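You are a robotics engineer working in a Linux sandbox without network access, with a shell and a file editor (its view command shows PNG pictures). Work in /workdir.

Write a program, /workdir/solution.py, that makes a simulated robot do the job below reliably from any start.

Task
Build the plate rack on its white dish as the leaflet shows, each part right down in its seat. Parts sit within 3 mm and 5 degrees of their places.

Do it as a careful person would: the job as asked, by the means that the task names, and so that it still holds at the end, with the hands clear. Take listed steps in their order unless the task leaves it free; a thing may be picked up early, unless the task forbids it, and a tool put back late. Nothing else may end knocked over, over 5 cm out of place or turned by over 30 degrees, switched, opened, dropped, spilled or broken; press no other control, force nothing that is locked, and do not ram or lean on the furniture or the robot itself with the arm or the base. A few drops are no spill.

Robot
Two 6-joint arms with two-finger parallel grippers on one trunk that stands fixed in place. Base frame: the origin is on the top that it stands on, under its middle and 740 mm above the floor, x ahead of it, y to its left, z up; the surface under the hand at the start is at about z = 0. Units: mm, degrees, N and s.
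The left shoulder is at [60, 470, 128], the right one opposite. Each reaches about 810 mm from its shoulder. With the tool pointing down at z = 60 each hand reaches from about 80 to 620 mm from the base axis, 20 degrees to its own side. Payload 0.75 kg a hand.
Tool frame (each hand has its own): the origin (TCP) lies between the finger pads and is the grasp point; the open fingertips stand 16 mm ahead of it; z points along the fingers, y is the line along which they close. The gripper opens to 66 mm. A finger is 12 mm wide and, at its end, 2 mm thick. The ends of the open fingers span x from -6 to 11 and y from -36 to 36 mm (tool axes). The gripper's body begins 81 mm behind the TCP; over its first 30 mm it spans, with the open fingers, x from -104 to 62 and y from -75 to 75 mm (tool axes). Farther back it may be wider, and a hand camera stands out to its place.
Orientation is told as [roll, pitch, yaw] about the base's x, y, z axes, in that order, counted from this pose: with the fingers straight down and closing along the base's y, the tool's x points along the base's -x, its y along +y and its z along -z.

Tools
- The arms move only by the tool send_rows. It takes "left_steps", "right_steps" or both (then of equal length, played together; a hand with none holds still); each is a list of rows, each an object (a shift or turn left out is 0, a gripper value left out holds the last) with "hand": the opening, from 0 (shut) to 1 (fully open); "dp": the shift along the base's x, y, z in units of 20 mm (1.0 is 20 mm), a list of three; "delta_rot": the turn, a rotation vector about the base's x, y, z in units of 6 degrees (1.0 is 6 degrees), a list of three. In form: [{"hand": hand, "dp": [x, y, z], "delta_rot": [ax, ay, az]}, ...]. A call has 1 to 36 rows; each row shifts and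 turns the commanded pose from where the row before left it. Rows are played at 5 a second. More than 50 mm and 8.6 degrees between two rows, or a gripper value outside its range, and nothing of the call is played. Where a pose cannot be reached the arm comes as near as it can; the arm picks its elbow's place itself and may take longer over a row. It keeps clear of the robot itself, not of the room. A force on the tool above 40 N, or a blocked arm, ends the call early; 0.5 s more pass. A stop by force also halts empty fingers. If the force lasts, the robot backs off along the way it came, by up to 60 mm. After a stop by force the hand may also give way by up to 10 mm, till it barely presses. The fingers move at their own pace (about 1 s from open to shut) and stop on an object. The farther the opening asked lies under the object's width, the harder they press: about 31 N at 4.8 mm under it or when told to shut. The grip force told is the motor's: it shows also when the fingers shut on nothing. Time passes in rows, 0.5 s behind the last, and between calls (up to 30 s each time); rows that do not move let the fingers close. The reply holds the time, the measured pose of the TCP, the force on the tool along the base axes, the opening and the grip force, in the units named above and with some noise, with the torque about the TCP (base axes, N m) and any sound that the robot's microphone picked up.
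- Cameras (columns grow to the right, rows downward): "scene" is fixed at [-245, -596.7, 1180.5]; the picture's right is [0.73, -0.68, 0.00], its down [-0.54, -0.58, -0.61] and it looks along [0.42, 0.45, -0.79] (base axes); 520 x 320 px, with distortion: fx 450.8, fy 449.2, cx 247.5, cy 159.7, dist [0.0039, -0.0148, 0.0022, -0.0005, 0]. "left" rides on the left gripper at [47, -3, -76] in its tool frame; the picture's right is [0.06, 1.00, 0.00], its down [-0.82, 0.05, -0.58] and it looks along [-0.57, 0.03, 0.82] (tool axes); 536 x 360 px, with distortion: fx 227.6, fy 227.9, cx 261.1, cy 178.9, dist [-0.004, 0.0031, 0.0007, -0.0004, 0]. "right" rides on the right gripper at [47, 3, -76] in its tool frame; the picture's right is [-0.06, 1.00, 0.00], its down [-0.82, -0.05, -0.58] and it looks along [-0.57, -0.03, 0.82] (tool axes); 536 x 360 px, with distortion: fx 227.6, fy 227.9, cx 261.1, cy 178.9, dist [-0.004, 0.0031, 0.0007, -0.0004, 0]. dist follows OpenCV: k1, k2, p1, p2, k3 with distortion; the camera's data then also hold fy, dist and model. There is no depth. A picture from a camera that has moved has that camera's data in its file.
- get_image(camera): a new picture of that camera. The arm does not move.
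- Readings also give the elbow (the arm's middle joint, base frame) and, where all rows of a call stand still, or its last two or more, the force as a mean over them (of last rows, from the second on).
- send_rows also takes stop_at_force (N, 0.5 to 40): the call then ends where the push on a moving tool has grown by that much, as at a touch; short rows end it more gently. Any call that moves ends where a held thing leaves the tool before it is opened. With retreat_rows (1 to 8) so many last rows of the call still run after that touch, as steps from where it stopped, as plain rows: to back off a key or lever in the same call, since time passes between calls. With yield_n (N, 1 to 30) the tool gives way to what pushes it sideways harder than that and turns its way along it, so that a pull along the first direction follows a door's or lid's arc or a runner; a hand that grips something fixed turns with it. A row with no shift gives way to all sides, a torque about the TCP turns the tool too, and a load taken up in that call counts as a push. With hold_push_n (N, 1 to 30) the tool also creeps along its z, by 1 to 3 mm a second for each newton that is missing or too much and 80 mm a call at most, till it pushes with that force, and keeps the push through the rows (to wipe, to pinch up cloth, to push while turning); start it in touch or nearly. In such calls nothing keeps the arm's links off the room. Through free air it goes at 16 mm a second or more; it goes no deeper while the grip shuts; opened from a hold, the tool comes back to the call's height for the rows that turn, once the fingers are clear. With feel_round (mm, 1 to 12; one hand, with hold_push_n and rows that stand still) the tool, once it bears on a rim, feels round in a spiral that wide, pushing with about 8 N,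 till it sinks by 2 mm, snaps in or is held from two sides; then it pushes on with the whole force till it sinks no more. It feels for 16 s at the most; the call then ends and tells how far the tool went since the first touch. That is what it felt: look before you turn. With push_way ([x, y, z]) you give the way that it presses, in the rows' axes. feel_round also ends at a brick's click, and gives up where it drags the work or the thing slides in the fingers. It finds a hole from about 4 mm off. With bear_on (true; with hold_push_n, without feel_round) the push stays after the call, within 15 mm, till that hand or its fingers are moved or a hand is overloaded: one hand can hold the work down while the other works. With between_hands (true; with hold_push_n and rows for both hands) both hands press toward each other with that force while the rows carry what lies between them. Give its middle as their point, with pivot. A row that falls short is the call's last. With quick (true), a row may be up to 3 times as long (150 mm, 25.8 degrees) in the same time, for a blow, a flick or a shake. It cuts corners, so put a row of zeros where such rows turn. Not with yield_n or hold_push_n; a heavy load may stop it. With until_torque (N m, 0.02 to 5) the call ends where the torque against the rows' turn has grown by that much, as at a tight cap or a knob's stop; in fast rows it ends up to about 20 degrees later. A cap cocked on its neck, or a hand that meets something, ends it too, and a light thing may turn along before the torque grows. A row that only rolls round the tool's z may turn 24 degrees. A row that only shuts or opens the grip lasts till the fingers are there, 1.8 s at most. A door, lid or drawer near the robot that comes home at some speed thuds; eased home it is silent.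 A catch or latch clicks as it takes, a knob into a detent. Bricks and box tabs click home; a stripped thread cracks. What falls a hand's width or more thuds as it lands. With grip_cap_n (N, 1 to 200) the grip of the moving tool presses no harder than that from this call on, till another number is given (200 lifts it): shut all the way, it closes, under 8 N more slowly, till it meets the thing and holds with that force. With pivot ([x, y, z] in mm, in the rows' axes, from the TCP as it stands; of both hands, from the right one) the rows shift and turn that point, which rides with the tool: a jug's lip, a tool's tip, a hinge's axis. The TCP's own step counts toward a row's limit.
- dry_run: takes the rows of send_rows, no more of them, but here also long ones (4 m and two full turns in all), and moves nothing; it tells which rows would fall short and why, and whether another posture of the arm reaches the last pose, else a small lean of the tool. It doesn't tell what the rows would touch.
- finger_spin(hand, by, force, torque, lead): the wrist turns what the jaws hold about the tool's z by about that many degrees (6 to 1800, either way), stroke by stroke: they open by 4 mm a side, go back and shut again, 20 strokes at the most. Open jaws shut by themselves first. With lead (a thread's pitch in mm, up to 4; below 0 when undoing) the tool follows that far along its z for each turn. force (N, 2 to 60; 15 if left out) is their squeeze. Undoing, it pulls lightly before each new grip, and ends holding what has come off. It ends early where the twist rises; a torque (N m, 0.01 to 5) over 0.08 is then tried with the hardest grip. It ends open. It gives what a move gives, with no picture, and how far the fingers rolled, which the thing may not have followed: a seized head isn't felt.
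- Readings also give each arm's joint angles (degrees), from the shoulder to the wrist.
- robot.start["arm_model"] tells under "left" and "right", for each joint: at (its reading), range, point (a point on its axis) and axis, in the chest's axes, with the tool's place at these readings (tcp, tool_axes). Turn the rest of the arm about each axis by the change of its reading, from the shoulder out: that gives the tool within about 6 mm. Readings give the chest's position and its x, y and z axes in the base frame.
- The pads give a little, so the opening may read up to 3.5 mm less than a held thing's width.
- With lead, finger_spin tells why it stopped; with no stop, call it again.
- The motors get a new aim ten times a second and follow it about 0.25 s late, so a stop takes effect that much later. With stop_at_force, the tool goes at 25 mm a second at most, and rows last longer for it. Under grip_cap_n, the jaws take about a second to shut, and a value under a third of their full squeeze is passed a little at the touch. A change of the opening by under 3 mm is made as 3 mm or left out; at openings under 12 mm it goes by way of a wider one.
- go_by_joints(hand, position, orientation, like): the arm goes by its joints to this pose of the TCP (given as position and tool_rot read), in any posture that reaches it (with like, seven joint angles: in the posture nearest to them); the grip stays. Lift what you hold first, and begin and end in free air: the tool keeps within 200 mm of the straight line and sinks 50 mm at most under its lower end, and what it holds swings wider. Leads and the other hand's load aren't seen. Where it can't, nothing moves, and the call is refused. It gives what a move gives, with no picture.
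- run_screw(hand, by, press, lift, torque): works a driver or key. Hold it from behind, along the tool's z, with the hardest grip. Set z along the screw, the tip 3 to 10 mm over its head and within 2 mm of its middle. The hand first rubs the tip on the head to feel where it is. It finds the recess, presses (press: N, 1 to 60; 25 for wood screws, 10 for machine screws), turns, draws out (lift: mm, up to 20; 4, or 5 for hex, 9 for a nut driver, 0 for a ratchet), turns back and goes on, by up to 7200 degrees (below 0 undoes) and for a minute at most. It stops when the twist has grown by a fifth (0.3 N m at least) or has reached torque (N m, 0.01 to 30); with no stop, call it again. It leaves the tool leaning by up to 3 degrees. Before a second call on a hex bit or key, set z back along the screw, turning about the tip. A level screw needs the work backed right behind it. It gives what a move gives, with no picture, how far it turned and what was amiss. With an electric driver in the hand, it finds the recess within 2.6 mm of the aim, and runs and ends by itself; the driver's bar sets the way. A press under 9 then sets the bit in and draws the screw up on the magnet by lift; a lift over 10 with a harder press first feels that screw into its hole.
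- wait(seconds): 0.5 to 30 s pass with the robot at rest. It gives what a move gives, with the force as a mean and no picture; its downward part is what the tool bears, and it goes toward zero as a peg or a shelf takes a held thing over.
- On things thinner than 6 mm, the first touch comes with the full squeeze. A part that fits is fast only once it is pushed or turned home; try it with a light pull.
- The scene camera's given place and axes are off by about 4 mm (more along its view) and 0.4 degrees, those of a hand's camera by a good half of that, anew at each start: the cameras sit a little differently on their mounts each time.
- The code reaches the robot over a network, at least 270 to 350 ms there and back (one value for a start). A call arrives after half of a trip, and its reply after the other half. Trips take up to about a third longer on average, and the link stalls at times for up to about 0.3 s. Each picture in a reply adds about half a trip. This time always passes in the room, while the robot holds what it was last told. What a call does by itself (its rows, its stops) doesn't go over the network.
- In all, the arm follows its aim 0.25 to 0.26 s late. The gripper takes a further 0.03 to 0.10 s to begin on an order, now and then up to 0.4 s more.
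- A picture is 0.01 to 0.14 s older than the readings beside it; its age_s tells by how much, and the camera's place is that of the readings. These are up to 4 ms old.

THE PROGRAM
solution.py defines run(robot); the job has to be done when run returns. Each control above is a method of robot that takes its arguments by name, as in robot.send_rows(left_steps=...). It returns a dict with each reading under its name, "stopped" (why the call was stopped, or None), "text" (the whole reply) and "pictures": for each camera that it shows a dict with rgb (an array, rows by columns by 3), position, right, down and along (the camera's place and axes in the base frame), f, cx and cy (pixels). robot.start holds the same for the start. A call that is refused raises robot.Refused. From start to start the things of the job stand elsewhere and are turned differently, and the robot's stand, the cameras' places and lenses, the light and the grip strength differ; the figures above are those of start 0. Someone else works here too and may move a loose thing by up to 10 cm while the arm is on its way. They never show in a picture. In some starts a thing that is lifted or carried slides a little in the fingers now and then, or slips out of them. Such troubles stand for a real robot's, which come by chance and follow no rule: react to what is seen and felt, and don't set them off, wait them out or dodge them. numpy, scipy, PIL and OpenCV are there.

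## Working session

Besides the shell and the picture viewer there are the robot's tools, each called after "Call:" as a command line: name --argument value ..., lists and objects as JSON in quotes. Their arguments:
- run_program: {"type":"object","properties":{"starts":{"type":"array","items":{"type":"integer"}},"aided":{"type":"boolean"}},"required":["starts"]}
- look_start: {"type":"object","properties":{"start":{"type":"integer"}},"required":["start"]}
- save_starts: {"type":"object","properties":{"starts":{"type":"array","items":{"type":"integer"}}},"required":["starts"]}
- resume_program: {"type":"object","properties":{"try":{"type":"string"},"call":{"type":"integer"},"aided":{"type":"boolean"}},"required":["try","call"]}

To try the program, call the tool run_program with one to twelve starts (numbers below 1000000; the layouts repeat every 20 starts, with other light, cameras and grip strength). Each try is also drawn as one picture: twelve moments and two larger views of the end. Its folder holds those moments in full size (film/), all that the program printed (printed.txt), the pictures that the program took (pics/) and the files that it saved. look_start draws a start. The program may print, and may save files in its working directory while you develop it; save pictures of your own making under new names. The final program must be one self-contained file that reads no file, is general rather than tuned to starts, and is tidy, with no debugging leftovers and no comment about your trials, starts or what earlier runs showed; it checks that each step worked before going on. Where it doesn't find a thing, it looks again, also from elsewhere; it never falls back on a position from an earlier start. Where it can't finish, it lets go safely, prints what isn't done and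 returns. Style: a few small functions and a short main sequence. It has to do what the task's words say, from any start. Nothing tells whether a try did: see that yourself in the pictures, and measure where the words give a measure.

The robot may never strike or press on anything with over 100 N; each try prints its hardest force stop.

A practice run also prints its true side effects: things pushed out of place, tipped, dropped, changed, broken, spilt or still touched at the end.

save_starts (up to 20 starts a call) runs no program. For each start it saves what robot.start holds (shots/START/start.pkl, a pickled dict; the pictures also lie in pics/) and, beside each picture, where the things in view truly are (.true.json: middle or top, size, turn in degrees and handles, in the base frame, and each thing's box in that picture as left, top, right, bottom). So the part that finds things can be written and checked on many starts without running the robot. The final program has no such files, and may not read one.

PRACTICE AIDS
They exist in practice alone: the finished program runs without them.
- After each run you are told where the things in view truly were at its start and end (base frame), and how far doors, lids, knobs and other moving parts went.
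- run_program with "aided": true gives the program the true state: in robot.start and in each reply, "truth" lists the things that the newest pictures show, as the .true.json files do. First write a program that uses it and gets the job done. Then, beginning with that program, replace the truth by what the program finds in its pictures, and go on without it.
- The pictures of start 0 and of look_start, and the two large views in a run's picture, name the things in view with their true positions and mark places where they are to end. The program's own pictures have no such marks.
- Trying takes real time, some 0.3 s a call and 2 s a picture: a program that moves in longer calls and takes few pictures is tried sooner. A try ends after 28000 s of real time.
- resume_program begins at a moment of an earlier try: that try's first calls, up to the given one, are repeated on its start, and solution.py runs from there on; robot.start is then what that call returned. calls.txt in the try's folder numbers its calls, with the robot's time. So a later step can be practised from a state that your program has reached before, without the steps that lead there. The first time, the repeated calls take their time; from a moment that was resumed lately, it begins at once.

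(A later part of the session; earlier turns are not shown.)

```bash
cd /workdir && cat src/d_arm.py src/da_seats.py
```

```text
# ---------------------------------------------------------------- arms

JOINTS = [0, 1, 3, 4, 5, 6]
FULL_OPENING, EMPTY = 66.0, 0.5
PADS = at(z=10)
BASE, OFFSET, SAG, GAIN, DRIFT, MOUNT = range(6)
ARM_DOUBT = np.array([[6, 6, 4, *np.radians([1.0, 1.0, 1.5])],
                      np.radians([2.5] * 6),
                      np.radians([0, 0.4, 0.6, 0.8, 0.8, 0]),
                      [0.01] * 6,
                      [0.8, 0.8, 0.8, *np.radians([0.2] * 3)],
                      [2, 2, 2, *np.radians([0.3] * 3)]])
DEAD_BAND = np.radians([0.16, 0.28, 0.45, 0.13, 0.2, 0.13])
DEAD_BAND_PER_LOAD, GIVE_PER_LOAD = np.radians([[0, 0.07, 0, 0, 0, 0], [0, 0.14, 0.09, 0.8, 0, 0]])


def eased(count):
    """Fractions of a way that starts and ends gently."""
    return (1 - np.cos(np.arange(1, count + 1) * np.pi / count)) / 2


class Arm:
    """One arm: its readings, a model of where its tool truly is, and moves that allow for joint friction."""

    def __init__(self, robot, side, slot):
        start, self.robot, self.side, self.slot = robot.start, robot, side, slot
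        model, chest = start["arm_model"][side], framed(start["chest position"], start["chest axes"])
        self.zero, self.limits = (np.radians(model[key])[JOINTS] for key in ("at", "range"))
        self.hinges = apply(chest, np.array(model["point"])[JOINTS])
        self.axes = unit(np.array(model["axis"])[JOINTS] @ chest[:3, :3].T)
        self.home = chest @ framed(model["tcp"], model["tool_axes"])
        self.error, self.load = np.zeros((6, 6)), 0.0
        self.move, self.held, self.origin = None, None, None
        self.read(start)
        self.way, self.last_seen_from = np.zeros(6), self.chain(self.q)[0]
        self.command = self.aim(self.q)
        self.camera_place = inv(self.last_seen_from) @ self.camera_of(start["pictures"][side])
        self.white = white_of(start["pictures"][side]["rgb"])

    @staticmethod
    def camera_of(picture):
        return framed(picture["position"], [picture[axis] for axis in ("right", "down", "along")])

    def read(self, reply):
        told = pointing_down(*reply[self.side + "_position"], *reply[self.side + "_tool_rot"])
        self.q = self.invert(self.chain, told, np.radians(reply[self.side + "_joint angles"])[JOINTS])[0]
        self.opening = reply[self.side + "_opening"]

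    def chain(self, q):
        """The tool's pose at these joint angles and the twist of each joint, as a column."""
        T, axes, hinges = np.eye(4), [], []
        for axis, hinge, angle in zip(self.axes, self.hinges, q - self.zero):
            axes.append(T[:3, :3] @ axis)
            hinges.append(apply(T, hinge))
            turn = cv2.Rodrigues(axis * angle)[0]
            T = T @ pose(hinge - turn @ hinge, turn)
        return T @ self.home, np.c_[np.cross(hinges, axes), axes].T, hinges

    def weight_torques(self, q):
        """What the links' weight and the load put on each joint, in N m."""
        T, twists, hinges = self.chain(q)
        masses = [(0.8, (hinges[1] + hinges[2]) / 2, 2), (0.8, (hinges[2] + hinges[4]) / 2, 3),
                  (0.9, apply(T, -110 * AXES[2]), 6), (self.load, T[:3, 3], 6)]
        return sum(-9.81e-3 * kg * (twists[2] + twists[3] * y - twists[4] * x) * (np.arange(6) < joints)
                   for kg, (x, y, _), joints in masses)

    def true_chain(self, q):
        """Like chain, with the arm's errors as far as they are known."""
        error, foot = self.error, pose(self.hinges[0])
        T, twists, _ = self.chain(q + error[OFFSET] + error[SAG] * self.weight_torques(q)
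                                  + error[GAIN] * (q - self.zero))
        stand = foot @ pose_of(error[BASE]) @ inv(foot)
        return stand @ T @ pose_of(error[DRIFT]), adjoint(stand) @ twists

    def tool(self, q=None):
        return self.true_chain(self.q if q is None else q)[0]

    def mount(self):
        return self.camera_place @ pose_of(self.error[MOUNT])

    def twists(self, q, size, camera=False):
        """How the tool, or its camera, moves with each number of the filter's state."""
        T, joints = self.true_chain(q)
        matrix = np.zeros((6, size))
        matrix[:, self.slot] = np.hstack([adjoint(pose(self.hinges[0])), joints, joints * self.weight_torques(q),
                                          joints * (q - self.zero), adjoint(T), adjoint(T @ self.mount()) * camera])
        return matrix

    def correct(self, change):
        self.error += change.reshape(6, 6)

    @staticmethod
    def invert(chain, goal, q):
        """Joint angles near q that bring the tool to the goal, and whether they get it there."""
        weight = np.array([1, 1, 1, 200, 200, 200])
        for _ in range(25):
            T, twists = chain(q)[:2]
            miss = step_between(T, goal) * weight
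            if np.linalg.norm(miss) < 0.01:
                return q, True
            slope = adjoint(pose(-T[:3, 3])) @ twists * weight[:, None]
            step = np.linalg.solve(slope.T @ slope + 4 * np.eye(6), slope.T @ miss)
            q = (q + step * min(1, 0.5 / np.abs(step).max()) + np.pi) % (2 * np.pi) - np.pi
        return q, False

    def solve(self, goal, margin=3, seed=None):
        """The readings at which the tool truly is at the goal, or None if that is not well within reach."""
        if seed is None:
            x, y, _ = apply(goal, -200 * AXES[2]) - self.hinges[1]
            seed = np.array([-np.arctan2(y, x), 0.2, 1.3, 0, 1.5, 0])
            seed[5] = np.arctan2(*(inv(goal) @ self.chain(seed)[0])[1::-1, 0])
        q, there = self.invert(self.true_chain, goal, seed)
        room = np.minimum(q - self.limits[:, 0], self.limits[:, 1] - q) - np.radians([0, 0, 22, 0, 0, 0])
        return q if there and np.degrees(room.min()) > margin else None

    def picture(self):
        picture = self.robot.get_image(camera=self.side)["pictures"][self.side]
        self.q = self.invert(self.chain, self.camera_of(picture) @ inv(self.camera_place), self.q)[0]
        return View(picture, self)

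    def send(self, rows, **options):
        """Plays rows; tells why the robot stopped them, if it did, which puts its command where the tool is."""
        for first in range(0, len(rows), 36):
            reply = self.robot.send_rows(**{self.side + "_steps": rows[first:first + 36]}, **options)
            self.read(reply)
            if options: LOG('send', options, [l for l in reply['text'].splitlines() if 'went' in l], reply[self.side+'_ft_force'])
            if reply["stopped"]:
                self.command, self.way = self.chain(self.q)[0], np.zeros(6)
                return reply["stopped"]
        return None

    def aim(self, q):
        """The pose to command for these readings, allowing for the arm's sag and each joint's friction."""
        load = self.weight_torques(q)
        return self.chain(q - GIVE_PER_LOAD * load + self.way * (DEAD_BAND + DEAD_BAND_PER_LOAD * abs(load)))[0]

    def follow(self, path):
        """Plays joint readings, one a row; a share of what the tool misses the last by is allowed for from now on."""
        rows = []
        for before, q in zip([self.q] + path, path):
            self.way = np.clip(self.way + np.clip((q - before) / np.radians(0.04), -0.6, 0.6), -1, 1)
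            last, self.command = self.command, self.aim(q)
            step = step_between(last, self.command) / np.repeat([20, np.radians(6)], 3)
            count = int(max(np.linalg.norm(step[:3]) / 2.4, np.linalg.norm(step[3:]) / 1.4)) + 1
            rows += [{"dp": (step[:3] / count).tolist(), "delta_rot": (step[3:] / count).tolist()}] * count
        stopped = self.send(rows)
        if stopped:
            raise Trouble(f"the {self.side} arm was stopped: {stopped}")
        miss = step_between(self.chain(path[-1])[0], self.chain(self.q)[0])
        self.command = stepped(self.command, 0.6 * miss / max(1, np.linalg.norm(miss[:3]) / 5))

    def slide(self, goal, speed=8.0):
        """Moves the tool straight to the goal, at so many mm a row."""
        start, q, path = self.tool(), self.q, []
        step = step_between(start, goal)
        for part in eased(int(max(np.linalg.norm(step[:3]), 200 * np.linalg.norm(step[3:])) / speed) + 5):
            q, there = self.invert(self.true_chain, stepped(start, part * step), q)
            if not there:
                raise Trouble(f"the {self.side} arm cannot reach that far")
            path.append(q)
        self.follow(path)

    def settle(self, goal, points=np.zeros(3), within=1.0):
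        """Slides again and again until these points of the tool frame are where the goal puts them."""
        for tries in range(7):
            miss = np.linalg.norm((apply(self.tool(), points) - apply(goal, points)) * (1, 1, 0.3), axis=-1).max()
            LOG('  settle', (apply(self.tool(), points) - apply(goal, points)).ravel())
            if miss < within + 0.2 * tries:
                return
            self.slide(goal)
        raise Trouble(f"the {self.side} arm stays {miss:.1f} mm off its aim")

    def feel_down(self):
        """Has the robot feel round for a hole under what it holds and press it in."""
        if not self.send([{}] * 5, hold_push_n=9, push_way=[0, 0, -1], feel_round=2.5):
            self.touch_down(35, 1.4, 2)

    def touch_down(self, depth, step, force):
        """Goes down by this depth at the most, so many mm a row, till it meets this force."""
        rows = [{"dp": [0, 0, -step / 20]}] * round(depth / step)
        self.command = raised(self.command, -step * len(rows))
        self.send(rows, stop_at_force=force)

    def set_opening(self, opening):
        if abs(opening - self.opening) > 1:
            self.send([{"hand": opening / FULL_OPENING}] * 2)

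    def ease_grip(self):
        """Opens the fingers just enough for a part to come to rest between them."""
        self.set_opening(self.opening + 3.4)

    def close(self):
        self.send([{"hand": 0.0}] * 3)


# ---------------------------------------------------------------- seats and grips

SLENDER = ("hoop", "peg", "divider")
WEIGHTS = dict(bar=0.08, rail=0.09, hoop=0.06, peg=0.01, cup=0.08, divider=0.02)
FEET = {kind: np.array([(-x, 0, 0), (x, 0, 0)], float)
        for kind, x in dict(bar=95, rail=100, hoop=46, peg=0, cup=65, divider=24.5).items()}


@lru_cache
def turns_of(kind):
    """The turns that leave a part as it was."""
    flips = [at()] + [at(z=SHAPES[kind].size[2], roll=180)] * (kind in ("peg", "divider"))
    return [flip @ at(yaw=yaw) for flip in flips for yaw in range(0, 360, 45 if kind == "peg" else 180)]


def upright(kind, T):
    return max((T @ turn)[2, 2] for turn in turns_of(kind)) > 0.9


class Seat:
    """Where a part can be set: its x axis runs between two points of what bears it, and it sinks in so deep."""

    def __init__(self, kind, depth, *ends, offset=np.eye(4)):
        self.kind, self.depth, self.ends, self.offset = kind, depth, ends, offset
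        self.part, self.setbacks = None, 0

    @classmethod
    def on(cls, fixture, kind, depth, offset):
        return cls(kind, depth, (fixture, (-1, 0, 0)), (fixture, (1, 0, 0)), offset=offset)

    def bearers(self):
        return [bearer.part if isinstance(bearer, Seat) else bearer for bearer, _ in self.ends]

    def place(self):
        a, b = (apply(bearer.T, np.array(point)) for bearer, (_, point) in zip(self.bearers(), self.ends))
        return at(*(a + b) / 2, yaw=np.degrees(np.arctan2(*(b - a)[1::-1]))) @ self.offset

    def overlook(self):
        """The height from which the camera sees this seat past a held part."""
        return self.depth + 22 if self.kind in SLENDER else 85

    def fixture(self):
        bearer = self.bearers()[0]
        return bearer.seat.fixture() if bearer.seat else bearer

    def turn_for(self, part):
        """Of the ways round that a part can have in this seat, the nearest to the one that it has now."""
        return min(turns_of(self.kind), key=lambda turn: np.linalg.norm((self.place() @ turn - part.world())[:3, :3]))

    def miss(self, part):
        """How far a part's feet and middle are beside and above their places in this seat, at the most."""
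        points = np.vstack([FEET[self.kind], part.shape.size * (0, 0, 0.5)])
        offsets = apply(part.world(), points) - apply(self.place() @ self.turn_for(part), points)
        return np.linalg.norm(offsets[:, :2], axis=1).max(), offsets[:, 2].max()

    def check(self):
        """Frees the seat and raises Trouble unless its part has been seen to sit well."""
        part, (beside, above) = self.part, self.miss(self.part)
        LOG('  check', self.kind, round(beside, 1), round(above, 1), self.part.hits, 'lean', round(np.degrees(np.arccos(min(1, abs(part.T[2, 2])))), 1))
        lean, slack = np.degrees(np.arccos(min(1, abs(part.T[2, 2])))), 0.4 * self.setbacks
        if not part.hits or max(beside, above) > 2.8 + slack or lean > (1.5 if self.kind == "hoop" else 4) + slack:
            part.unseat()
            raise Trouble(f"the {self.kind} is {max(beside, above):.1f} mm and {lean:.1f} degrees off its seat"
                          if part.hits else f"the {self.kind} is not seen in its seat")


def rack_seats(dish):
    """All seats in the leaflet's order; like parts go from the far side of the arm that sets them."""
    bars = [Seat.on(dish, "bar", 8, at(0, y, DISH_FLOOR)) for y in BAR_FRAMES]
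    rails = [Seat("rail", 24, *[(bar, (x, 0, 16)) for bar in bars]) for x in (-BAR_NOTCH, BAR_NOTCH)]
    hoops = [Seat("hoop", 20.5, *[(rail, (x, 0, 15.5)) for rail in rails]) for x in RAIL_HOLES]
    pegs = [Seat("peg", 20, *[(bar, (x + side, 0, 20)) for side in (-1, 1)])
            for bar in bars[::-1] for x in (BAR_HOLE, -BAR_HOLE)]
    cup = Seat.on(dish, "cup", 8, at(0, CUP_FRAME, DISH_FLOOR))
    divider = Seat("divider", 81.5, (cup, (0, -25, 3.5)), (cup, (0, 25, 3.5)))
    return bars + rails + hoops + pegs + [cup, divider]


Grip = namedtuple("Grip", "tool width for_fallen", defaults=[False])


def upright_grips(width, height, shifts, leans):
    return [Grip(pointing_down(x, 0, height, pitch=lean), width) for x in shifts for lean in leans]


def lying_grips(kind, lie, width, spots, leans):
    """Grips for a fallen part that lean toward +x of its resting place, so that the hand can stand it up."""
    return [Grip(inv(lie @ resting(kind, 90)) @ at(*spot, pitch=lean) @ pointing_down(yaw=yaw), width, True)
            for spot in spots for lean in leans for yaw in (180, 0)]


def turning_grips(kind, shift):
    """Grips for a block on its side or upside down, this far off its middle, to stand it on its end."""
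    _, width, tall = SHAPES[kind].size
    spot = inv(resting(kind, 180)) @ at(shift, 0, tall - 11, pitch=30)
    upside_down = [Grip(spot @ pointing_down(yaw=yaw), width, True) for yaw in (180, 0)]
    on_its_side = [lying_grips(kind, at(yaw=yaw), tall, [(shift + 5, 0, 22.5)], [30]) for yaw in (0, 180)]
    return upside_down + (sum(on_its_side, []) if tall < FULL_OPENING else [])


TOP_AHEAD = at(yaw=90)
GRIPS = {
    "bar": upright_grips(18, 29, (0, -20, 20), (-10, -20, -30)) + upright_grips(18, 39, (0, -20, 20), [-20])
    + upright_grips(18, 29, [0], [30]) + turning_grips("bar", 64),
    "rail": upright_grips(16, 24, (0, -25), (-20, -30, -40)) + upright_grips(16, 34, (0, -25), [-30])
    + upright_grips(16, 24, [0], [30]) + turning_grips("rail", 60),
    "hoop": [Grip(pointing_down(0, 0, 96, roll=roll) @ at(z=-9), 5.8) for roll in (-25, 25)]
    + lying_grips("hoop", TOP_AHEAD, 5.8, [(32, -46, 14), (32, 46, 14)], (35, 45)),
    "peg": upright_grips(10, 82, [0], (-10, 0, -20)) + lying_grips("peg", TOP_AHEAD, 10, [(32, 0, 14)], (35, 45)),
    "cup": [Grip(pointing_down(x, y, 76), 2.75) for x in (-22, 22) for y in (-26.6, 26.6)]
    + upright_grips(56, 64, [0], (0, -35, 35)) + turning_grips("cup", 30)
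    + lying_grips("cup", TOP_AHEAD, 2.75, [(39, -63.6, 32), (39, 63.6, 32)], [45]),
    "divider": upright_grips(4, 91, [0], (0, -15)) + lying_grips("divider", TOP_AHEAD, 49, [(35, 0, 14)], (35, 45)),
}
```

```bash
cd /workdir && cat src/e_scene.py src/f_moves.py
```

```text
# ---------------------------------------------------------------- what is known of the scene

GOOD_MATCH = 0.2
FIXTURES = ["dish", *STANDS]
OUT_OF_THE_WAY = at(z=-1000)


class Thing:
    """A part or a fixture; its pose T is in the base frame, or in the tool frame of the arm that holds it."""

    def __init__(self, kind, slot):
        self.kind, self.shape, self.slot = kind, SHAPES[kind], slot
        self.T, self.holder, self.seat, self.lost = OUT_OF_THE_WAY @ at(300), None, None, True
        self.hits, self.samples, self.matched = 0, 0, False

    def world(self):
        return self.holder.tool() @ self.T if self.holder else self.T

    def twists(self, size):
        """How the thing moves with each number of the filter's state."""
        matrix = self.holder.twists(self.holder.q, size) if self.holder else np.zeros((6, size))
        matrix[:, self.slot] += adjoint(self.world())
        return matrix

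    def doubt(self, amount):
        """The covariance of a slip between the fingers, a lean in the seat or a shift on the table, of about 1 mm."""
        if self.holder:
            turns = np.array([0.7 if self.kind == "hoop" else 0.2, 1.5, 0.2])
            return spread(amount * np.array([1, 0.1, 1]), amount * turns, inv(self.T) @ PADS)
        if self.kind in SLENDER and self.T[2, 2] > 0.9:
            return spread(amount / 4, amount * np.array([0.8, 0.4, 0.2]))
        middle = pose(self.shape.size * (0, 0, 0.5), self.T[:3, :3].T)
        return spread(amount * np.array([1, 1, 0.3]), amount * np.array([0.3, 0.3, 1]), middle)

    def overlaps(self, shape, T):
        return (box_distance(apply(inv(self.world()) @ T, shape.edges[:, :3]), self.shape.boxes) < 2).mean() > 0.3

    def correct(self, change):
        if not self.lost:
            self.T = self.T @ pose_of(change)

    def unseat(self):
        if self.seat:
            self.seat.part, self.seat = None, None

    def lose(self):
        self.unseat()
        self.lost = True


class Scene:
    """The Kalman filter over both arms' errors and all things' poses."""

    def __init__(self, robot, kinds):
        self.arms = [Arm(robot, side, slice(36 * k, 36 * k + 36)) for k, side in enumerate(("left", "right"))]
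        self.things = [Thing(kind, slice(72 + 6 * k, 78 + 6 * k)) for k, kind in enumerate(kinds)]
        self.dish, self.size = self.things[0], 72 + 6 * len(kinds)
        self.cov = np.diag(np.r_[np.tile(ARM_DOUBT.ravel(), 2), np.ones(6 * len(kinds))] ** 2)
        self.rack, self.stands, self.board = rack_seats(self.dish), [], OUT_OF_THE_WAY
        for stand in self.things:
            kind, depth, places = STANDS.get(stand.kind, (None, 0, []))
            for part, place in zip([part for part in self.things if part.kind == kind], places):
                part.seat = Seat.on(stand, kind, depth, place)
                part.seat.part = part
                self.stands.append(part.seat)

    def known(self, *but):
        return [thing for thing in self.things if not thing.lost and thing not in but]

    def borne_by(self, fixture):
        """The parts that sit in a fixture, or in those parts, from the lowest up."""
        return [seat.part for seat in self.stands + self.rack if seat.part and seat.fixture() is fixture]

    def lose_if_gone(self, fixture):
        """Raises Trouble if the last picture should have shown much of a fixture and its parts, but did not."""
        group = [fixture] + self.borne_by(fixture)
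        if sum(thing.samples * (-2 if thing.matched else 1) for thing in group) > 100:
            for thing in group:
                thing.lost = True
            raise Trouble(f"the {fixture.kind} is not seen where it was")

    def seats(self, kind):
        return [seat for seat in self.stands + self.rack if seat.kind == kind and None not in seat.bearers()]

    def put(self, thing, T, doubt, moves_with=None, holder=None):
        """Gives a thing a new pose, whose error is that of another thing plus a doubt."""
        link = adjoint(inv(T)) @ moves_with.twists(self.size) if moves_with else np.zeros((6, self.size))
        rows = link @ self.cov
        self.cov[thing.slot], self.cov[:, thing.slot] = rows, rows.T
        self.cov[thing.slot, thing.slot] = rows @ link.T + doubt
        thing.T, thing.holder, thing.lost, thing.hits = T, holder, False, 0

    def put_in(self, part, seat):
        """Takes a part to be in this seat, with all the play that it has there."""
        lean = (2, 1, 0.4) if part.kind in SLENDER else 0.3
        self.put(part, seat.place(), spread((0.7, 0.6, 0.8), lean), seat.bearers()[0])
        seat.part, part.seat = part, seat

    def loosen(self, thing, amount):
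        self.cov[thing.slot, thing.slot] += thing.doubt(amount)
        thing.hits = 0

    def drift(self, arm, keep, scale=1.0):
        """Lets the part of an arm's error that its model doesn't explain fade to this share, and adds a new one."""
        numbers = np.arange(self.size)[arm.slot].reshape(6, 6)[DRIFT]
        arm.error[DRIFT] *= keep
        self.cov[numbers] *= keep
        self.cov[:, numbers] *= keep
        self.cov[numbers, numbers] += (1 - keep ** 2) * (scale * ARM_DOUBT[DRIFT]) ** 2

    def seen_moving(self, view, things):
        """How things seem to move in a view, each in its own frame, with each number of the state."""
        camera = view.arm.twists(view.q, self.size, camera=True)
        return np.vstack([adjoint(inv(thing.world())) @ (thing.twists(self.size) - camera) for thing in things])

    def fuse(self, H, prior, twist, information):
        """Spreads a fitted twist, which had this prior covariance, over the whole state."""
        gain = self.cov @ H.T
        change = gain @ np.linalg.solve(prior, twist)
        self.cov -= gain @ np.linalg.solve(np.eye(len(prior)) + information @ prior, information) @ gain.T
        self.cov = (self.cov + self.cov.T) / 2
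        for member in self.arms + self.things:
            member.correct(change[member.slot])

    def placed(self, view, things):
        into_camera = inv(view.camera())
        return [(thing.shape, into_camera @ thing.world()) for thing in things]

    def samples_in(self, view, thing):
        return len(visible_edges(view, *self.placed(view, [thing])[0], self.placed(view, self.known(thing)))[0])

    def update(self, view, group, least=GOOD_MATCH):
        """Corrects the state by those of these things that match the picture; False if none does."""
        if not group:
            return False
        H = self.seen_moving(view, group)
        prior = H @ self.cov @ H.T + np.kron(np.eye(len(group)), spread(0.12, 0.06))
        twist, information, grades, _ = match(view, self.placed(view, group), prior,
                                              self.placed(view, self.known(*group)))
        if grades.min() < least:
            return self.update(view, [thing for thing, value in zip(group, grades) if value >= least], least)
        self.fuse(H, prior, twist, information)
        for thing in group:
            thing.hits, thing.matched = thing.hits + 1, True
        return True

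    def observe(self, view, things):
        """Takes in a picture: first the things that are well known, all together, then each of the others."""
        arm, told = view.arm, view.arm.chain(view.q)[0]
        way = np.linalg.norm(step_between(arm.last_seen_from, told) * (1, 1, 1, 200, 200, 200))
        arm.last_seen_from = told
        self.drift(arm, np.exp(-(way + 1) / 100))
        for thing in things:
            thing.matched, thing.samples = False, self.samples_in(view, thing)
        things = sorted([thing for thing in things if thing.samples >= 12], key=lambda thing: -thing.samples)
        steady = [thing for thing in things if thing.hits >= 2 and not thing.holder]
        if not self.update(view, steady) and sum(thing.samples for thing in steady) > 100:
            self.drift(arm, 0, 4)
            self.update(view, steady, 1.3 * GOOD_MATCH)
        for thing in things:
            if thing not in steady:
                self.update(view, [thing])

    def tried(self, view, thing, T, doubt, shape=None):
        """Fits a thing to a picture from a guess, and changes nothing; gives the evidence for it and its pose."""
        twist, _, grades, counts = match(view, [(shape or thing.shape, inv(view.camera()) @ T)], doubt,
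                                         self.placed(view, self.known(thing)))
        return (grades[0] - GOOD_MATCH) * counts[0], T @ pose_of(twist)

    def follow_slip(self, view, part):
        """Tries out ways for a held part to have slid down and turned, and enters one that fits clearly better."""
        pads, now = part.holder.tool() @ PADS, part.world()
        down = unit(pads[2, :3] * (-1, 0, -1))
        guesses = [pads @ at(*depth * down, pitch=turn) @ inv(pads) @ now
                   for depth, turn in product((0, 9, 18), (-12, 0, 12))]
        fits = [self.tried(view, part, T, part.doubt(3)) for T in guesses]
        merit, T = max([(0, now)] + [fit for fit in fits if (fit[1] @ inv(now) @ pads - pads)[2, 3] < 2], key=first)
        play = spread((0.7, 0.3, 0.7), (0.6, 1, 0.6), inv(part.T) @ PADS)
        if merit > 1.25 * max(self.tried(view, part, now, play)[0], 0) + 3:
            self.put(part, inv(part.holder.tool()) @ T, part.doubt(1.5), holder=part.holder)

    def guesses(self, view, thing, shape, attitudes):
        """Where a picture seems to show a thing, apart from the known ones: score, pose and view."""
        hulls = [apply(T, np.array(list(product(*box)))) for other, T in self.placed(view, self.known(thing))
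                 for box in other.boxes]
        free = view.free_of([hull for hull in hulls if hull[:, 2].min() > 20], 2)
        return [(*guess, view) for attitude in attitudes for guess in likely_poses(view, shape, attitude, free)]

    def detect(self, thing, views, attitudes, places=()):
        """Searches pictures for a thing at these places and wherever it may rest, and enters it if it is found."""
        shape = thing.shape
        for part in self.borne_by(thing):
            shape = shape.plus(part.shape, inv(thing.T) @ part.seat.place())
        guesses = [guess for view in views for guess in self.guesses(view, thing, shape, attitudes)]
        guesses = sorted(guesses, key=first, reverse=True)[:10] + list(product([0], places, views))
        rivals = self.known(thing, *[bearer for seat in self.seats(thing.kind) for bearer in seat.bearers()])
        best = (12 if thing.kind in SLENDER else 40, None, None)
        for _, T, view in guesses:
            merit, T = self.tried(view, thing, T, spread(4, (4, 4, 3), pose((0, 0, 0), T[:3, :3].T)), shape)
            if merit > 0 and not any(other.overlaps(shape, T) for other in rivals):
                merit += sum(self.tried(other, thing, T, spread(4, 1.5), shape)[0] for other in views if other is not view)
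                LOG('  guess', thing.kind, round(_, 2), round(merit), T)
                best = max(best, (merit, T, view), key=first)
        if best[2]:
            self.adopt(thing, *best[1:], views)
        return best[2] is not None

    def adopt(self, thing, T, view, views):
        """Enters a thing that seems to be at T in one view, and refines its pose by all the views."""
        if thing.kind not in FIXTURES:
            self.put(thing, T, spread(30, 10))
        elif thing.lost:
            level = at(*T[:2, 3], BOARD_TOP, yaw=np.degrees(np.arctan2(T[1, 0], T[0, 0])))
            self.put(thing, level, spread((30, 30, 0.2), (0.03, 0.03, 8)))
        H, noise = self.seen_moving(view, [thing]), spread(3, 1.5)
        prior = H @ self.cov @ H.T
        self.fuse(H, prior, prior @ np.linalg.solve(prior + noise, twist_of(inv(thing.T) @ T)), np.linalg.inv(noise))
        for other in sorted(views, key=lambda other: (other is not view, -self.samples_in(other, thing))):
            self.observe(other, [thing])


# ---------------------------------------------------------------- moving about and looking

PARKED = (200, 400, 280, 0, 10, 0)
LOOKOUTS = [(300, 100, 220, 0, 20, 0), (280, 320, 240, 0, 18, 0), (470, 320, 220, 0, 20, 0),
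            (470, 160, 175, 0, 0, -90), (470, 400, 220, 0, 10, -90), (290, 420, 230, 0, 15, -90)]
RACK_LOOKOUTS = [(300, 100, 220, 0, 20, 0), (270, 10, 220, 0, 15, 0)]


def on_board(x, y):
    """Whether points are over the board, whose frame is that of the dish as it first stands on it."""
    return (abs(x - 40) <= 160) & (abs(y) <= 430)


def furniture_points():
    """Points on the leaning leaflet, and 5 mm under the tops of dish, board and table, in the board's frame."""
    x, y = np.mgrid[-250:381:10, -600:601:10].reshape(2, -1)
    outside = np.maximum(abs(x) - 105, abs(y) - 175)
    tops = np.select([outside < 0, outside < 10, on_board(x, y)], [DISH_FLOOR, 14, 0], -BOARD_TOP)
    along, up = np.mgrid[-210:221:10, -16:320:10].reshape(2, -1)
    return np.vstack([np.c_[x, y, tops - 5], np.c_[229 + 0.6 * up, along, up]])


FURNITURE = furniture_points()


def obstacles(scene, *but):
    """Points on the furniture and on all things, also on those that were not where they had last been seen."""
    things = [thing for thing in scene.things if not thing.holder and thing not in (scene.dish, *but)]
    return np.vstack([apply(scene.board, FURNITURE)] + [apply(thing.T, thing.shape.edges[::2, :3]) for thing in things])


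def clearance(points, tool, opening, held=None):
    """How near the points come to the hand at this pose and to what it holds; 30 if all are farther off."""
    nearest = 30.0
    for T, boxes in [(tool, hand_boxes(opening))] + ([(tool @ held.T, held.shape.boxes)] if held else []):
        local = apply(inv(T), points)
        near = ((local > boxes[:, :, 0].min(axis=0) - 30) & (local < boxes[:, :, 1].max(axis=0) + 30)).all(axis=1)
        nearest = min(nearest, box_distance(local[near], boxes).min(initial=30))
    return nearest


def joint_path(arm, *stops):
    """Readings from each stop to the next, one a row, at an easy pace."""
    path = []
    for a, b in zip(stops, stops[1:]):
        step = step_between(arm.chain(a)[0], arm.chain(b)[0])
        rows = max(np.linalg.norm(step[:3]) / 24, np.degrees(np.linalg.norm(step[3:])) / 5,
                   np.degrees(np.abs(b - a).max()) / 5)
        path += [a + part * (b - a) for part in eased(int(rows) + 3)] if rows > 0.05 else [b]
    return path


def lifted(arm, q, height):
    """The readings for the tool straight above where it is at q: at this height, or as near as the arm can go."""
    T = arm.tool(q)
    solutions = (arm.solve(raised(T, lift), 0, q) for lift in np.arange(height - T[2, 3], 0, -15))
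    return next((higher for higher in solutions if higher is not None), q)


def travel(scene, arm, goal, lowest=0):
    """Goes up, across and down to the goal, only as high as is needed to stay clear of everything."""
    end, points, best = arm.solve(goal, margin=0), obstacles(scene), (-1, [])
    if end is None:
        raise Trouble(f"the {arm.side} arm cannot reach that place")
    for height in np.arange(max(lowest, min(arm.tool()[2, 3], goal[2, 3])), 400, 20):
        stops = [lifted(arm, arm.q, height), lifted(arm, end, height)]
        if arm.tool(sum(stops) / 2)[2, 3] < height - 30:
            stops.insert(1, lifted(arm, sum(stops) / 2, height))
        room = min(clearance(points, arm.tool(q), arm.opening, arm.held) for q in joint_path(arm, *stops))
        if room > best[0] + 1:
            best = (room, stops)
        if room > 20:
            break
    LOG('  travel room', round(best[0]), 'height', round(height), len(best[1]))
    if best[0] < 4:
        raise Trouble(f"there is no free way for the {arm.side} arm")
    arm.follow(joint_path(arm, arm.q, *best[1], end))


def on_side(arm, x, y, z, roll, pitch, yaw):
    """A tool pose that is given for the left arm, mirrored for the right one."""
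    side = 1 if arm.side == "left" else -1
    return pointing_down(x, side * y, z, side * roll, pitch, side * yaw)


def park(scene, arm):
    goal = on_side(arm, *PARKED)
    if np.linalg.norm(arm.tool()[:3, 3] - goal[:3, 3]) > 60:
        travel(scene, arm, goal, 200)


def make_way(scene, arm):
    """Gets the other arm out of this one's way."""
    for other in scene.arms:
        if other is not arm:
            park(scene, other)


def lookouts(arms, places):
    return [(arm, on_side(arm, *place)) for arm in arms for place in places]


def views_from(scene, spots):
    """Takes in a picture from each of these (arm, tool pose) that is free and within reach."""
    views = []
    for arm, goal in spots:
        if arm.solve(goal, margin=0) is not None and clearance(obstacles(scene), goal, FULL_OPENING) > 20:
            make_way(scene, arm)
            travel(scene, arm, goal, 190)
            views.append(arm.picture())
            scene.observe(views[-1], scene.known())
    return views


def find(scene, thing, views=(), arms=()):
    """Searches these pictures for a thing, then new ones from other places, the nearest to its last place first."""
    spots = sorted(lookouts(arms or scene.arms, LOOKOUTS), key=lambda spot: np.linalg.norm((spot[1] - thing.T)[:2, 3]))
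    spots = [(arm, at(*RANDOM.uniform(-25, 25, 2)) @ goal) for arm, goal in spots * 3]
    places = [thing.T] + [seat.place() for seat in scene.seats(thing.kind) if not seat.part]
    places = [T for T in places if T[2, 3] > -20]
    lies = [raised(resting(thing.kind, *lie), z) for lie in LIES.get(thing.kind, []) for z in (BOARD_TOP, 0)]
    while not (scene.detect(thing, views, lies[:1] or [at(z=BOARD_TOP)], places) or scene.detect(thing, views, lies[1:])):
        if not spots:
            raise Impasse(f"the {thing.kind} is not found")
        views, spots = views_from(scene, spots[:4]), spots[4:]
    for part in scene.borne_by(thing):
        scene.put_in(part, part.seat)


def survey(scene):
    """Finds the dish with each arm, then the stands with their parts, then the loose parts."""
    views = views_from(scene, lookouts(scene.arms, LOOKOUTS))
    for arm in scene.arms:
        find(scene, scene.dish, [view for view in views if view.arm is arm], [arm])
    scene.board = scene.dish.T
    for thing in scene.things:
        if thing.lost:
            find(scene, thing, views)
    for view in views:
        scene.observe(view, [seat.part for seat in scene.stands])


def look(scene, arm, part, shift):
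    """Takes in a picture, which has to show a part that may have shifted by about this much."""
    if part.holder and arm.opening < EMPTY:
        raise Trouble(f"the {part.kind} has left the fingers")
    view = arm.picture()
    if part.holder:
        scene.follow_slip(view, part)
    scene.loosen(part, shift)
    scene.observe(view, scene.known())
    if not part.matched:
        scene.loosen(part, 5)
        if not scene.update(view, [part], 1.2 * GOOD_MATCH):
            if part.seat:
                scene.lose_if_gone(part.seat.fixture())
            if not part.holder:
                part.lose()
            raise Trouble(f"the {part.kind} is not seen where it should be")
```

```bash
cd /workdir && cat src/g_skills.py src/z_debug.py
```

```text
# ---------------------------------------------------------------- choosing a move

Move = namedtuple("Move", "arm part take_turn grip seat set_turn")


def withdrawal(shape, in_hand):
    """How far the tool has to go back for its fingertips to be clear of a part that is at this pose in it."""
    points = apply(in_hand, shape.edges[:, :3])
    return 28 - points[abs(points[:, 0]) < 20, 2].min(initial=10)


def roomiest(points, tool, width):
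    """The most room that the fingers can have round this width and among these points, and the opening for it."""
    return max((min((opening - width) / 2, *(clearance(points, tool @ at(z=-back), opening) for back in (0, 20))),
                opening) for opening in np.minimum(width + np.array([16, 12, 8]), FULL_OPENING))


def easiest_turn(arm, kind, T, grip, points, lift):
    """The cost and the turn for gripping a part that is at T; the cost is infinite if there is no way."""
    best, back = (np.inf, None), at(z=-withdrawal(SHAPES[kind], inv(grip.tool)) - 20)
    for turn in turns_of(kind):
        tool = T @ turn @ grip.tool
        q = arm.solve(tool) if tool[2, 2] < -0.42 else None
        if q is not None and all(arm.solve(away, seed=q) is not None for away in (raised(tool, lift), tool @ back)):
            room = roomiest(points, tool, grip.width)[0]
            if room > 1.5:
                best = min(best, (0.7 * (8 - room) + 0.5 * abs(q[5]) + abs(q[3]) + 4 * max(0, 1 - q[2]), turn), key=first)
    return best


def plan(scene, parts, seat, source=None):
    """The easiest move that brings one of these parts from its place, or from a source seat, into the seat."""
    best, kind = (np.inf, None), seat.kind
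    for (rank, grip), arm in product(enumerate(GRIPS[kind]), scene.arms):
        cost = 0.5 * rank + seat.setbacks * RANDOM.random()
        if cost < best[0]:
            set_cost, set_turn = easiest_turn(arm, kind, seat.place(), grip, obstacles(scene, *parts), seat.overlook())
            for part in parts if cost + set_cost < best[0] else []:
                T = source.place() if source else part.T
                if not (grip.for_fallen and upright(kind, T)):
                    take_cost, take_turn = easiest_turn(arm, kind, T, grip, obstacles(scene, part), LIFT)
                    move = Move(arm, part, take_turn, grip, seat, set_turn)
                    best = min(best, (cost + set_cost + take_cost, move), key=first)
    return best[1]


def rests(scene, kind):
    """Free places on the board where a block can be stood, upright or on its end, for a new grip."""
    shape, points = SHAPES[kind], apply(inv(scene.board), obstacles(scene))
    for x, y, yaw in RANDOM.uniform((-100, -400, 0), (180, 400, 360), (0 if kind in SLENDER else 5000, 3)):
        T = at(x, y, yaw=yaw) @ resting(kind, 0, RANDOM.choice([0, 90]))
        if (on_board(*apply(T, shape.edges[:, :3]).T[:2]).all()
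                and box_distance(apply(inv(T), points[points[:, 2] > 0]), shape.boxes).min() > 45):
            yield Seat.on(scene.dish, kind, 0, inv(scene.dish.T) @ scene.board @ T)


def next_move(scene, seat):
    """A move into this seat; or else to a halfway place from where there is one; or else a quarter turn upright."""
    done = scene.rack[:scene.rack.index(seat)]
    parts = [part for part in scene.known() if part.kind == seat.kind and part.seat not in done]
    parts = [part for part in parts if not part.seat and np.linalg.norm((part.T - seat.place())[:2, 3]) < 70] or parts
    move, righting = plan(scene, parts, seat), None
    if move:
        return move
    free = [other for other in scene.seats(seat.kind)[::-1] if not other.part and other is not seat]
    for halfway in chain(free, islice(rests(scene, seat.kind), 200)):
        move = plan(scene, parts, halfway)
        if move and plan(scene, [move.part], seat, halfway):
            return move
        if move and halfway.place()[2, 2] > move.part.T[2, 2] + 0.5:
            righting = move
    if not righting:
        raise Trouble(f"no arm can bring a {seat.kind} to its seat")
    return righting


# ---------------------------------------------------------------- taking and setting parts

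LIFT = 48
NUDGES = [(0, 0), (0, 0), (0, 1.2), (0, -1.2), (1.5, 0.6), (-1.5, -0.6), (1.5, -1.2), (-1.5, 1.2)]


def approach(scene, move):
    """Brings the open fingers round a part, by sight."""
    arm, part, hold = move.arm, move.part, move.take_turn @ move.grip.tool
    clear = withdrawal(part.shape, inv(hold))
    make_way(scene, arm)
    arm.set_opening(FULL_OPENING)
    travel(scene, arm, part.T @ hold @ at(z=-clear - 20))
    look(scene, arm, part, 2)
    arm.move = move
    arm.set_opening(roomiest(obstacles(scene, part), part.T @ hold, move.grip.width)[1])
    for back in (clear, 0):
        arm.settle(part.T @ hold @ at(z=-back), within=1.3)
        look(scene, arm, part, 0.3)
    arm.settle(part.T @ hold, within=1.3)


def grasp(scene, move):
    """Shuts the fingers on a part, whose own frame is then turned to suit the grip, and notes where it was."""
    arm, part, grip = move.arm, move.part, move.grip
    arm.close()
    if arm.opening < EMPTY or abs(arm.opening - grip.width + 1.5) > 3:
        raise Trouble(f"the fingers shut to {arm.opening} mm on the {part.kind}")
    misses = [(seat.depth, *seat.miss(part)) for seat in scene.seats(part.kind)]
    sunk = max([0] + [depth - above for depth, beside, above in misses if beside < 8])
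    arm.origin = Seat.on(scene.dish, part.kind, sunk, inv(scene.dish.T) @ part.T @ move.take_turn)
    off = twist_of(inv(arm.tool()) @ part.T @ move.take_turn @ grip.tool) * (1, 0, 1, part.kind == "hoop", 1, 0)
    part.unseat()
    scene.put(part, pose_of(off) @ inv(grip.tool), spread((1, 0.5, 1), (0.5, 1, 0.5), grip.tool), holder=arm)
    arm.held, arm.load = part, WEIGHTS[part.kind]


def lift(scene, arm):
    """Lifts the held part free and checks that it is still held well."""
    part = arm.held
    arm.slide(raised(arm.tool(), max(LIFT, arm.origin.depth + 20)), speed=6)
    look(scene, arm, part, 1)
    slip = twist_of(inv(PADS) @ part.T @ arm.move.grip.tool @ PADS)
    if np.linalg.norm(slip[:3]) > 10 or np.linalg.norm(slip[3:]) > np.radians(12):
        raise Trouble(f"the {part.kind} has slipped in the fingers")


def over(seat, turn, part, height, nudge=(0, 0)):
    """The tool pose that holds a part this high over its seat."""
    return at(*nudge, height) @ seat.place() @ turn @ inv(part.T)


def lower(arm, goal):
    """Lowers the tool till it is at the goal or sinks no more."""
    for _ in range(4):
        before = arm.tool()[2, 3]
        arm.slide(goal, speed=2.5)
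        if arm.tool()[2, 3] - goal[2, 3] < 1.2 or before - arm.tool()[2, 3] < 0.8:
            return


def thread_in(scene, arm, seat, turn, nudge):
    """Lowers a slender part all the way, but only once its feet are seen to have entered."""
    part = arm.held
    arm.slide(over(seat, turn, part, seat.depth - 11, nudge), speed=2.5)
    look(scene, arm, part, 0.5)
    LOG('entered', np.round(seat.miss(part), 1), seat.depth)
    if seat.miss(part)[1] < seat.depth - 4:
        lower(arm, over(seat, turn, part, 0))


def press_in(arm, seat, turn):
    """Lowers a block, and feels for the way in as long as that gets it deeper."""
    part, above = arm.held, np.inf
    lower(arm, over(seat, turn, part, -2))
    while seat.depth and 3.5 < seat.miss(part)[1] < above - 2:
        above = seat.miss(part)[1]
        arm.feel_down()
        LOG('felt', np.round(seat.miss(part), 1))


def insert(scene, arm, seat, turn):
    """Brings the held part over a seat, lines it up by sight and lowers it in."""
    part = arm.held
    travel(scene, arm, over(seat, turn, part, seat.overlook()))
    look(scene, arm, part, 1)
    if seat in scene.rack:
        scene.lose_if_gone(scene.dish)
    if clearance(obstacles(scene), over(seat, turn, part, 0), arm.opening) < 0.5:
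        raise Trouble(f"the {part.kind} is held so that the hand has no room at its seat")
    for nudge in NUDGES:
        for height in (12, 5):
            arm.settle(over(seat, turn, part, seat.depth + height, nudge), apply(part.T, FEET[part.kind]))
            look(scene, arm, part, 0.2)
        arm.settle(over(seat, turn, part, seat.depth + 5, nudge), apply(part.T, FEET[part.kind]))
        if part.kind in SLENDER and seat.depth > 11:
            thread_in(scene, arm, seat, turn, nudge)
        else:
            press_in(arm, seat, turn)
        look(scene, arm, part, 1)
        LOG('after lower', np.round(seat.miss(part), 1))
        if seat.miss(part)[1] < max(5, seat.depth / 4):
            return
        arm.slide(raised(arm.tool(), max(5, seat.depth + 12 - seat.miss(part)[1])))
        scene.drift(arm, 0, 2.5)
        look(scene, arm, part, 1)
    raise Trouble(f"the {part.kind} does not go into its seat")


def let_go(scene, arm):
    """Opens the fingers as far as there is room, and backs away."""
    part, width = arm.move.part, arm.move.grip.width
    if arm.held:
        scene.put(part, part.world(), spread(1, 1), part)
        if part.kind == "hoop":
            arm.ease_grip()
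    arm.held, arm.load, arm.move = None, 0.0, None
    arm.set_opening(roomiest(obstacles(scene, part), arm.tool(), width)[1])
    arm.slide(arm.tool() @ at(z=-withdrawal(part.shape, inv(arm.tool()) @ part.T) - 20))
    arm.set_opening(FULL_OPENING)


def carry_out(scene, move):
    """Takes a part, sets it upright in its seat, lets go and looks whether it sits well."""
    arm, part, seat = move.arm, move.part, move.seat
    approach(scene, move)
    beside, above = seat.miss(part)
    grasp(scene, move)
    if beside > 6 or above > 3:
        lift(scene, arm)
        insert(scene, arm, seat, move.set_turn)
    seated = over(seat, seat.turn_for(part), part, 0)
    arm.settle(raised(seated, arm.tool()[2, 3] - seated[2, 3]), within=1.0 if part.kind == "hoop" else 2.5)
    let_go(scene, arm)
    scene.put_in(part, seat)
    look(scene, arm, part, 0)
    if seat in scene.rack:
        seat.check()


def free_hand(scene, arm):
    """After a setback: puts back what is still held, or else lowers it till it touches, and lets go."""
    part = arm.move.part
    if arm.held:
        arm.close()
        try:
            if arm.opening >= EMPTY:
                insert(scene, arm, arm.origin, at())
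        except Trouble:
            if arm.opening >= EMPTY:
                arm.touch_down(280, 4, 12)
    fell = arm.held and arm.opening < EMPTY
    try:
        let_go(scene, arm)
    finally:
        part.lose()
        part.T = OUT_OF_THE_WAY @ part.T if fell else part.T


# ---------------------------------------------------------------- the job

THINGS = ["dish", *STANDS, "cup", "divider"] + ["rail", "bar"] * 2 + ["hoop"] * 6 + ["peg"] * 4


def recover(scene):
    """Frees the hands, and looks for all parts whose place is no longer known."""
    for arm in scene.arms:
        if arm.move:
            free_hand(scene, arm)
    for thing in scene.things:
        if thing.lost:
            find(scene, thing)


def fill(scene, seat):
    """Makes moves till the seat has its part, trying anew after each setback."""
    for _ in range(10 - seat.setbacks):
        if seat.part:
            return
        try:
            recover(scene)
            carry_out(scene, next_move(scene, seat))
        except Trouble as trouble:
            print(f"Setback: {trouble}.")
            seat.setbacks += 1
    if not seat.part:
        raise Impasse(f"a {seat.kind} could not be set")


def inspect(scene):
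    """Looks the rack over from both sides, and frees each seat whose slender part no longer sits well."""
    seats = [seat for seat in scene.rack if seat.part and seat.kind in SLENDER]
    for seat in seats:
        scene.put_in(seat.part, seat)
    views_from(scene, lookouts(scene.arms, RACK_LOOKOUTS))
    for seat in seats:
        try:
            seat.check()
        except Trouble as trouble:
            print(f"Setback: {trouble}.")
            seat.setbacks += 1


def build(scene):
    """Fills the seats in the leaflet's order, with an inspection after each kind of slender part."""
    for kind in SLENDER:
        last = max(k for k, seat in enumerate(scene.rack) if seat.kind == kind)
        while not all(seat.part for seat in scene.rack[:last + 1]):
            for seat in scene.rack[:last + 1]:
                fill(scene, seat)
            inspect(scene)


def finish(scene):
    """Frees the hands, moves them clear and tells what isn't done."""
    for arm in sorted(scene.arms, key=lambda arm: not arm.move):
        try:
            if arm.move:
                free_hand(scene, arm)
            park(scene, arm)
        except Trouble as trouble:
            print(f"The {arm.side} arm is not parked: {trouble}.")
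    undone = [seat.kind for seat in scene.rack if not seat.part or seat.part.lost or max(seat.miss(seat.part)) > 3]
    print("Not in its seat: " + ", ".join(undone) + "." if undone else "The rack is built.")


def LOG(*a):
    pass


def run(robot):
    scene = Scene(robot, THINGS)
    try:
        survey(scene)
        build(scene)
    except (Trouble, Impasse, robot.Refused) as trouble:
        print(f"Giving up: {trouble}.")
    finish(scene)
import pickle, traceback, time, os, sys, json
np.set_printoptions(suppress=True, linewidth=220, precision=1)
import warnings; warnings.filterwarnings('ignore', 'Gimbal')
class Rec:
    def __init__(s, robot): s.r = robot; s.start = robot.start; s.Refused = robot.Refused; s.n = 0; s.log = []; s.truth = robot.start.get('truth'); s.clock = 0
    def __getattr__(s, name):
        f = getattr(s.r, name)
        def g(**kw):
            out = f(**kw); s.n += 1
            o = {k: v for k, v in out.items() if k not in ('pictures', 'text')}
            o['pictures'] = {c: {k: v for k, v in p.items() if k != 'rgb'} for c, p in out.get('pictures', {}).items()}
            if out.get('stopped') or 'sound' in out.get('text', '') or 'heard' in out.get('text', ''): LOG('!!', out.get('stopped'), [l for l in out['text'].splitlines() if 'sound' in l or 'heard' in l])
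            s.log.append((name, kw, o)); s.clock = out.get('clock', s.clock)
            if name == 'get_image': s.truth = out.get('truth')
            return out
        return g
    def __reduce__(s): return (dict, ())
import types
_m = types.ModuleType('prog'); sys.modules['prog'] = _m
for _c in (Scene, Thing, Arm, Shape, Seat, View, Grip, Move): _c.__module__ = 'prog'; setattr(_m, _c.__name__, _c)
REC = None; LF = None; DS = []
def LOG(*a):
    print('%4d %5.0f' % (REC.n, REC.clock), *[show(x) if getattr(x, 'shape', 0) == (4, 4) else x for x in a], file=LF, flush=True)
def show(T): return np.r_[T[:3, 3], Rotation.from_matrix(T[:3, :3]).as_euler('xyz', degrees=True)].round(1)
def overlay(scene, view, s=2):
    m = cv2.resize(np.clip(view.image ** .8 * 230, 0, 255).astype(np.uint8), None, fx=s, fy=s, interpolation=cv2.INTER_CUBIC)
    C = inv(view.camera()); placed = {t: (t.shape, C @ t.world()) for t in scene.known()}; out = {}
    for t in placed:
        e = visible_edges(view, *placed[t], [p for k, p in placed.items() if k is not t])
        if len(e[0]) < 1: continue
        off, su = edges_across(view, *e[:5], 3); q = (su * np.exp(-.5 * (off / .8) ** 2)).max(1); out[t] = (len(q), q.mean())
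        for (u, w), c in zip(e[0], q): cv2.circle(m, (int((u + .5) * s), int((w + .5) * s)), 1, (0, 255, 0) if c > .2 else (255, 0, 255), -1)
    return m, out
NAMES = dict(bar='cross bar', rail='long rail', hoop='plate hoop', peg='glass peg', cup='cutlery cup', divider='cup divider')
def true_of(scene, t):
    tr = REC.truth
    if not tr or t.kind not in NAMES: return ''
    tr = tr['things'] if isinstance(tr, dict) else tr
    D = at(305.5, 0, 16) @ inv(scene.dish.T); c = apply(D @ t.world(), t.shape.size * (0, 0, .5))
    c0 = [x for x in tr if x['name'] == NAMES[t.kind]]
    if not c0: return ''
    x = min(c0, key=lambda x: np.linalg.norm(c - x['centre']))
    return 'true %s yaw %s tilt %s err %s' % (np.array(x['centre']), x['yaw'], x['tilt'], (c - x['centre']).round(1))
LAST = []
_picture = Arm.picture
def _pic(arm): LAST[:] = [_picture(arm)]; return LAST[0]
Arm.picture = _pic
def report(scene, part=None, shift=0):
    v = LAST.pop(); arm = v.arm
    m, out = overlay(scene, v); cv2.putText(m, str(REC.n), (8, 30), 0, 1, (255, 255, 0), 2)
    cv2.imwrite('ov_%04d.jpg' % REC.n, m[:, :, ::-1], [1, 88])
    LOG('look', arm.side[0], show(arm.tool()), 'op', arm.opening, ' '.join('%s%s:%d/%.2f' % (t.kind[:3], '' if t.matched else '?', *x) for t, x in out.items() if x[0] > 40 or t is part))
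    if part: LOG('    ', part.kind, 'held' if part.holder else '', show(part.T), 'dish:', show(inv(scene.dish.T) @ part.world()), true_of(scene, part))
    DS.append(dict(n=REC.n, shift=shift, lens={k: x for k, x in v.lens.items() if k != 'rgb'}, side=arm.side, opening=arm.opening, tool=arm.tool(), mount=arm.mount(), white=arm.white,
                   things=[(t.kind, t.world(), t.holder is arm, t is part, t.matched) for t in scene.known()], truth=REC.truth))
_look = look
def look(scene, arm, part, shift):
    LAST.clear()
    try: return _look(scene, arm, part, shift)
    finally:
        if LAST: report(scene, part, shift)
_views_from = views_from
def views_from(scene, spots):
    out = []
    for spot in spots:
        LAST.clear(); out += _views_from(scene, [spot])
        if LAST and not scene.dish.lost: report(scene)
    return out
def logged(name):
    f = globals()[name]
    def g(*a, **k):
        LOG('>', name)
        try: return f(*a, **k)
        except Trouble as e: LOG('TROUBLE in', name, e); raise
    globals()[name] = g
for _n in ('approach', 'grasp', 'lift', 'insert', 'let_go', 'free_hand', 'find', 'inspect', 'next_move'): logged(_n)
_carry_out = carry_out
def carry_out(scene, move):
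    LOG('=== move', move.seat.kind, scene.rack.index(move.seat) if move.seat in scene.rack else show(move.seat.place()), move.arm.side, 'grip', [g is move.grip for g in GRIPS[move.seat.kind]].index(True))
    try: return _carry_out(scene, move)
    except Trouble as e: LOG('SETBACK', e); raise
_recover = recover
def recover(scene):
    if not any(a.move for a in scene.arms): pickle.dump(scene, open('snap_%04d.pkl' % REC.n, 'wb'))
    return _recover(scene)
_ease = Arm.ease_grip; VAR = [0]
def _eg(arm):
    VAR[0] += 1
    if VAR[0] % 2:
        arm.send([{"hand": 0.0}] * 3, grip_cap_n=1); o = arm.opening
        arm.send([{"hand": (arm.opening + 3.2) / FULL_OPENING}] * 2, grip_cap_n=200); LOG('ease B', o, arm.opening)
    else: _ease(arm); LOG('ease A', arm.opening)
Arm.ease_grip = _eg
_run = run
RESUME = None
def run(robot):
    global REC, LF
    REC = Rec(robot); LF = open('log.txt', 'w'); t0 = time.process_time()
    try:
        if RESUME:
            scene = pickle.load(open(RESUME, 'rb')); REC.n = int(RESUME[-8:-4])
            for a in scene.arms: a.robot = REC
            if not hasattr(scene, 'board'): scene.board = scene.dish.T
            for t in scene.things: t.shape = SHAPES[t.kind]
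            try: build(scene)
            except (Trouble, Impasse) as e: print('Giving up', e)
            finish(scene)
        else: _run(REC)
    except Exception as e:
        LOG(traceback.format_exc()); print('EXC', REC.n, repr(e))
    finally:
        pickle.dump(REC.log, open('rec.pkl', 'wb')); pickle.dump(DS, open('ds.pkl', 'wb')); print('calls', REC.n, 'clock', REC.clock, 'cpu', round(time.process_time() - t0))
```

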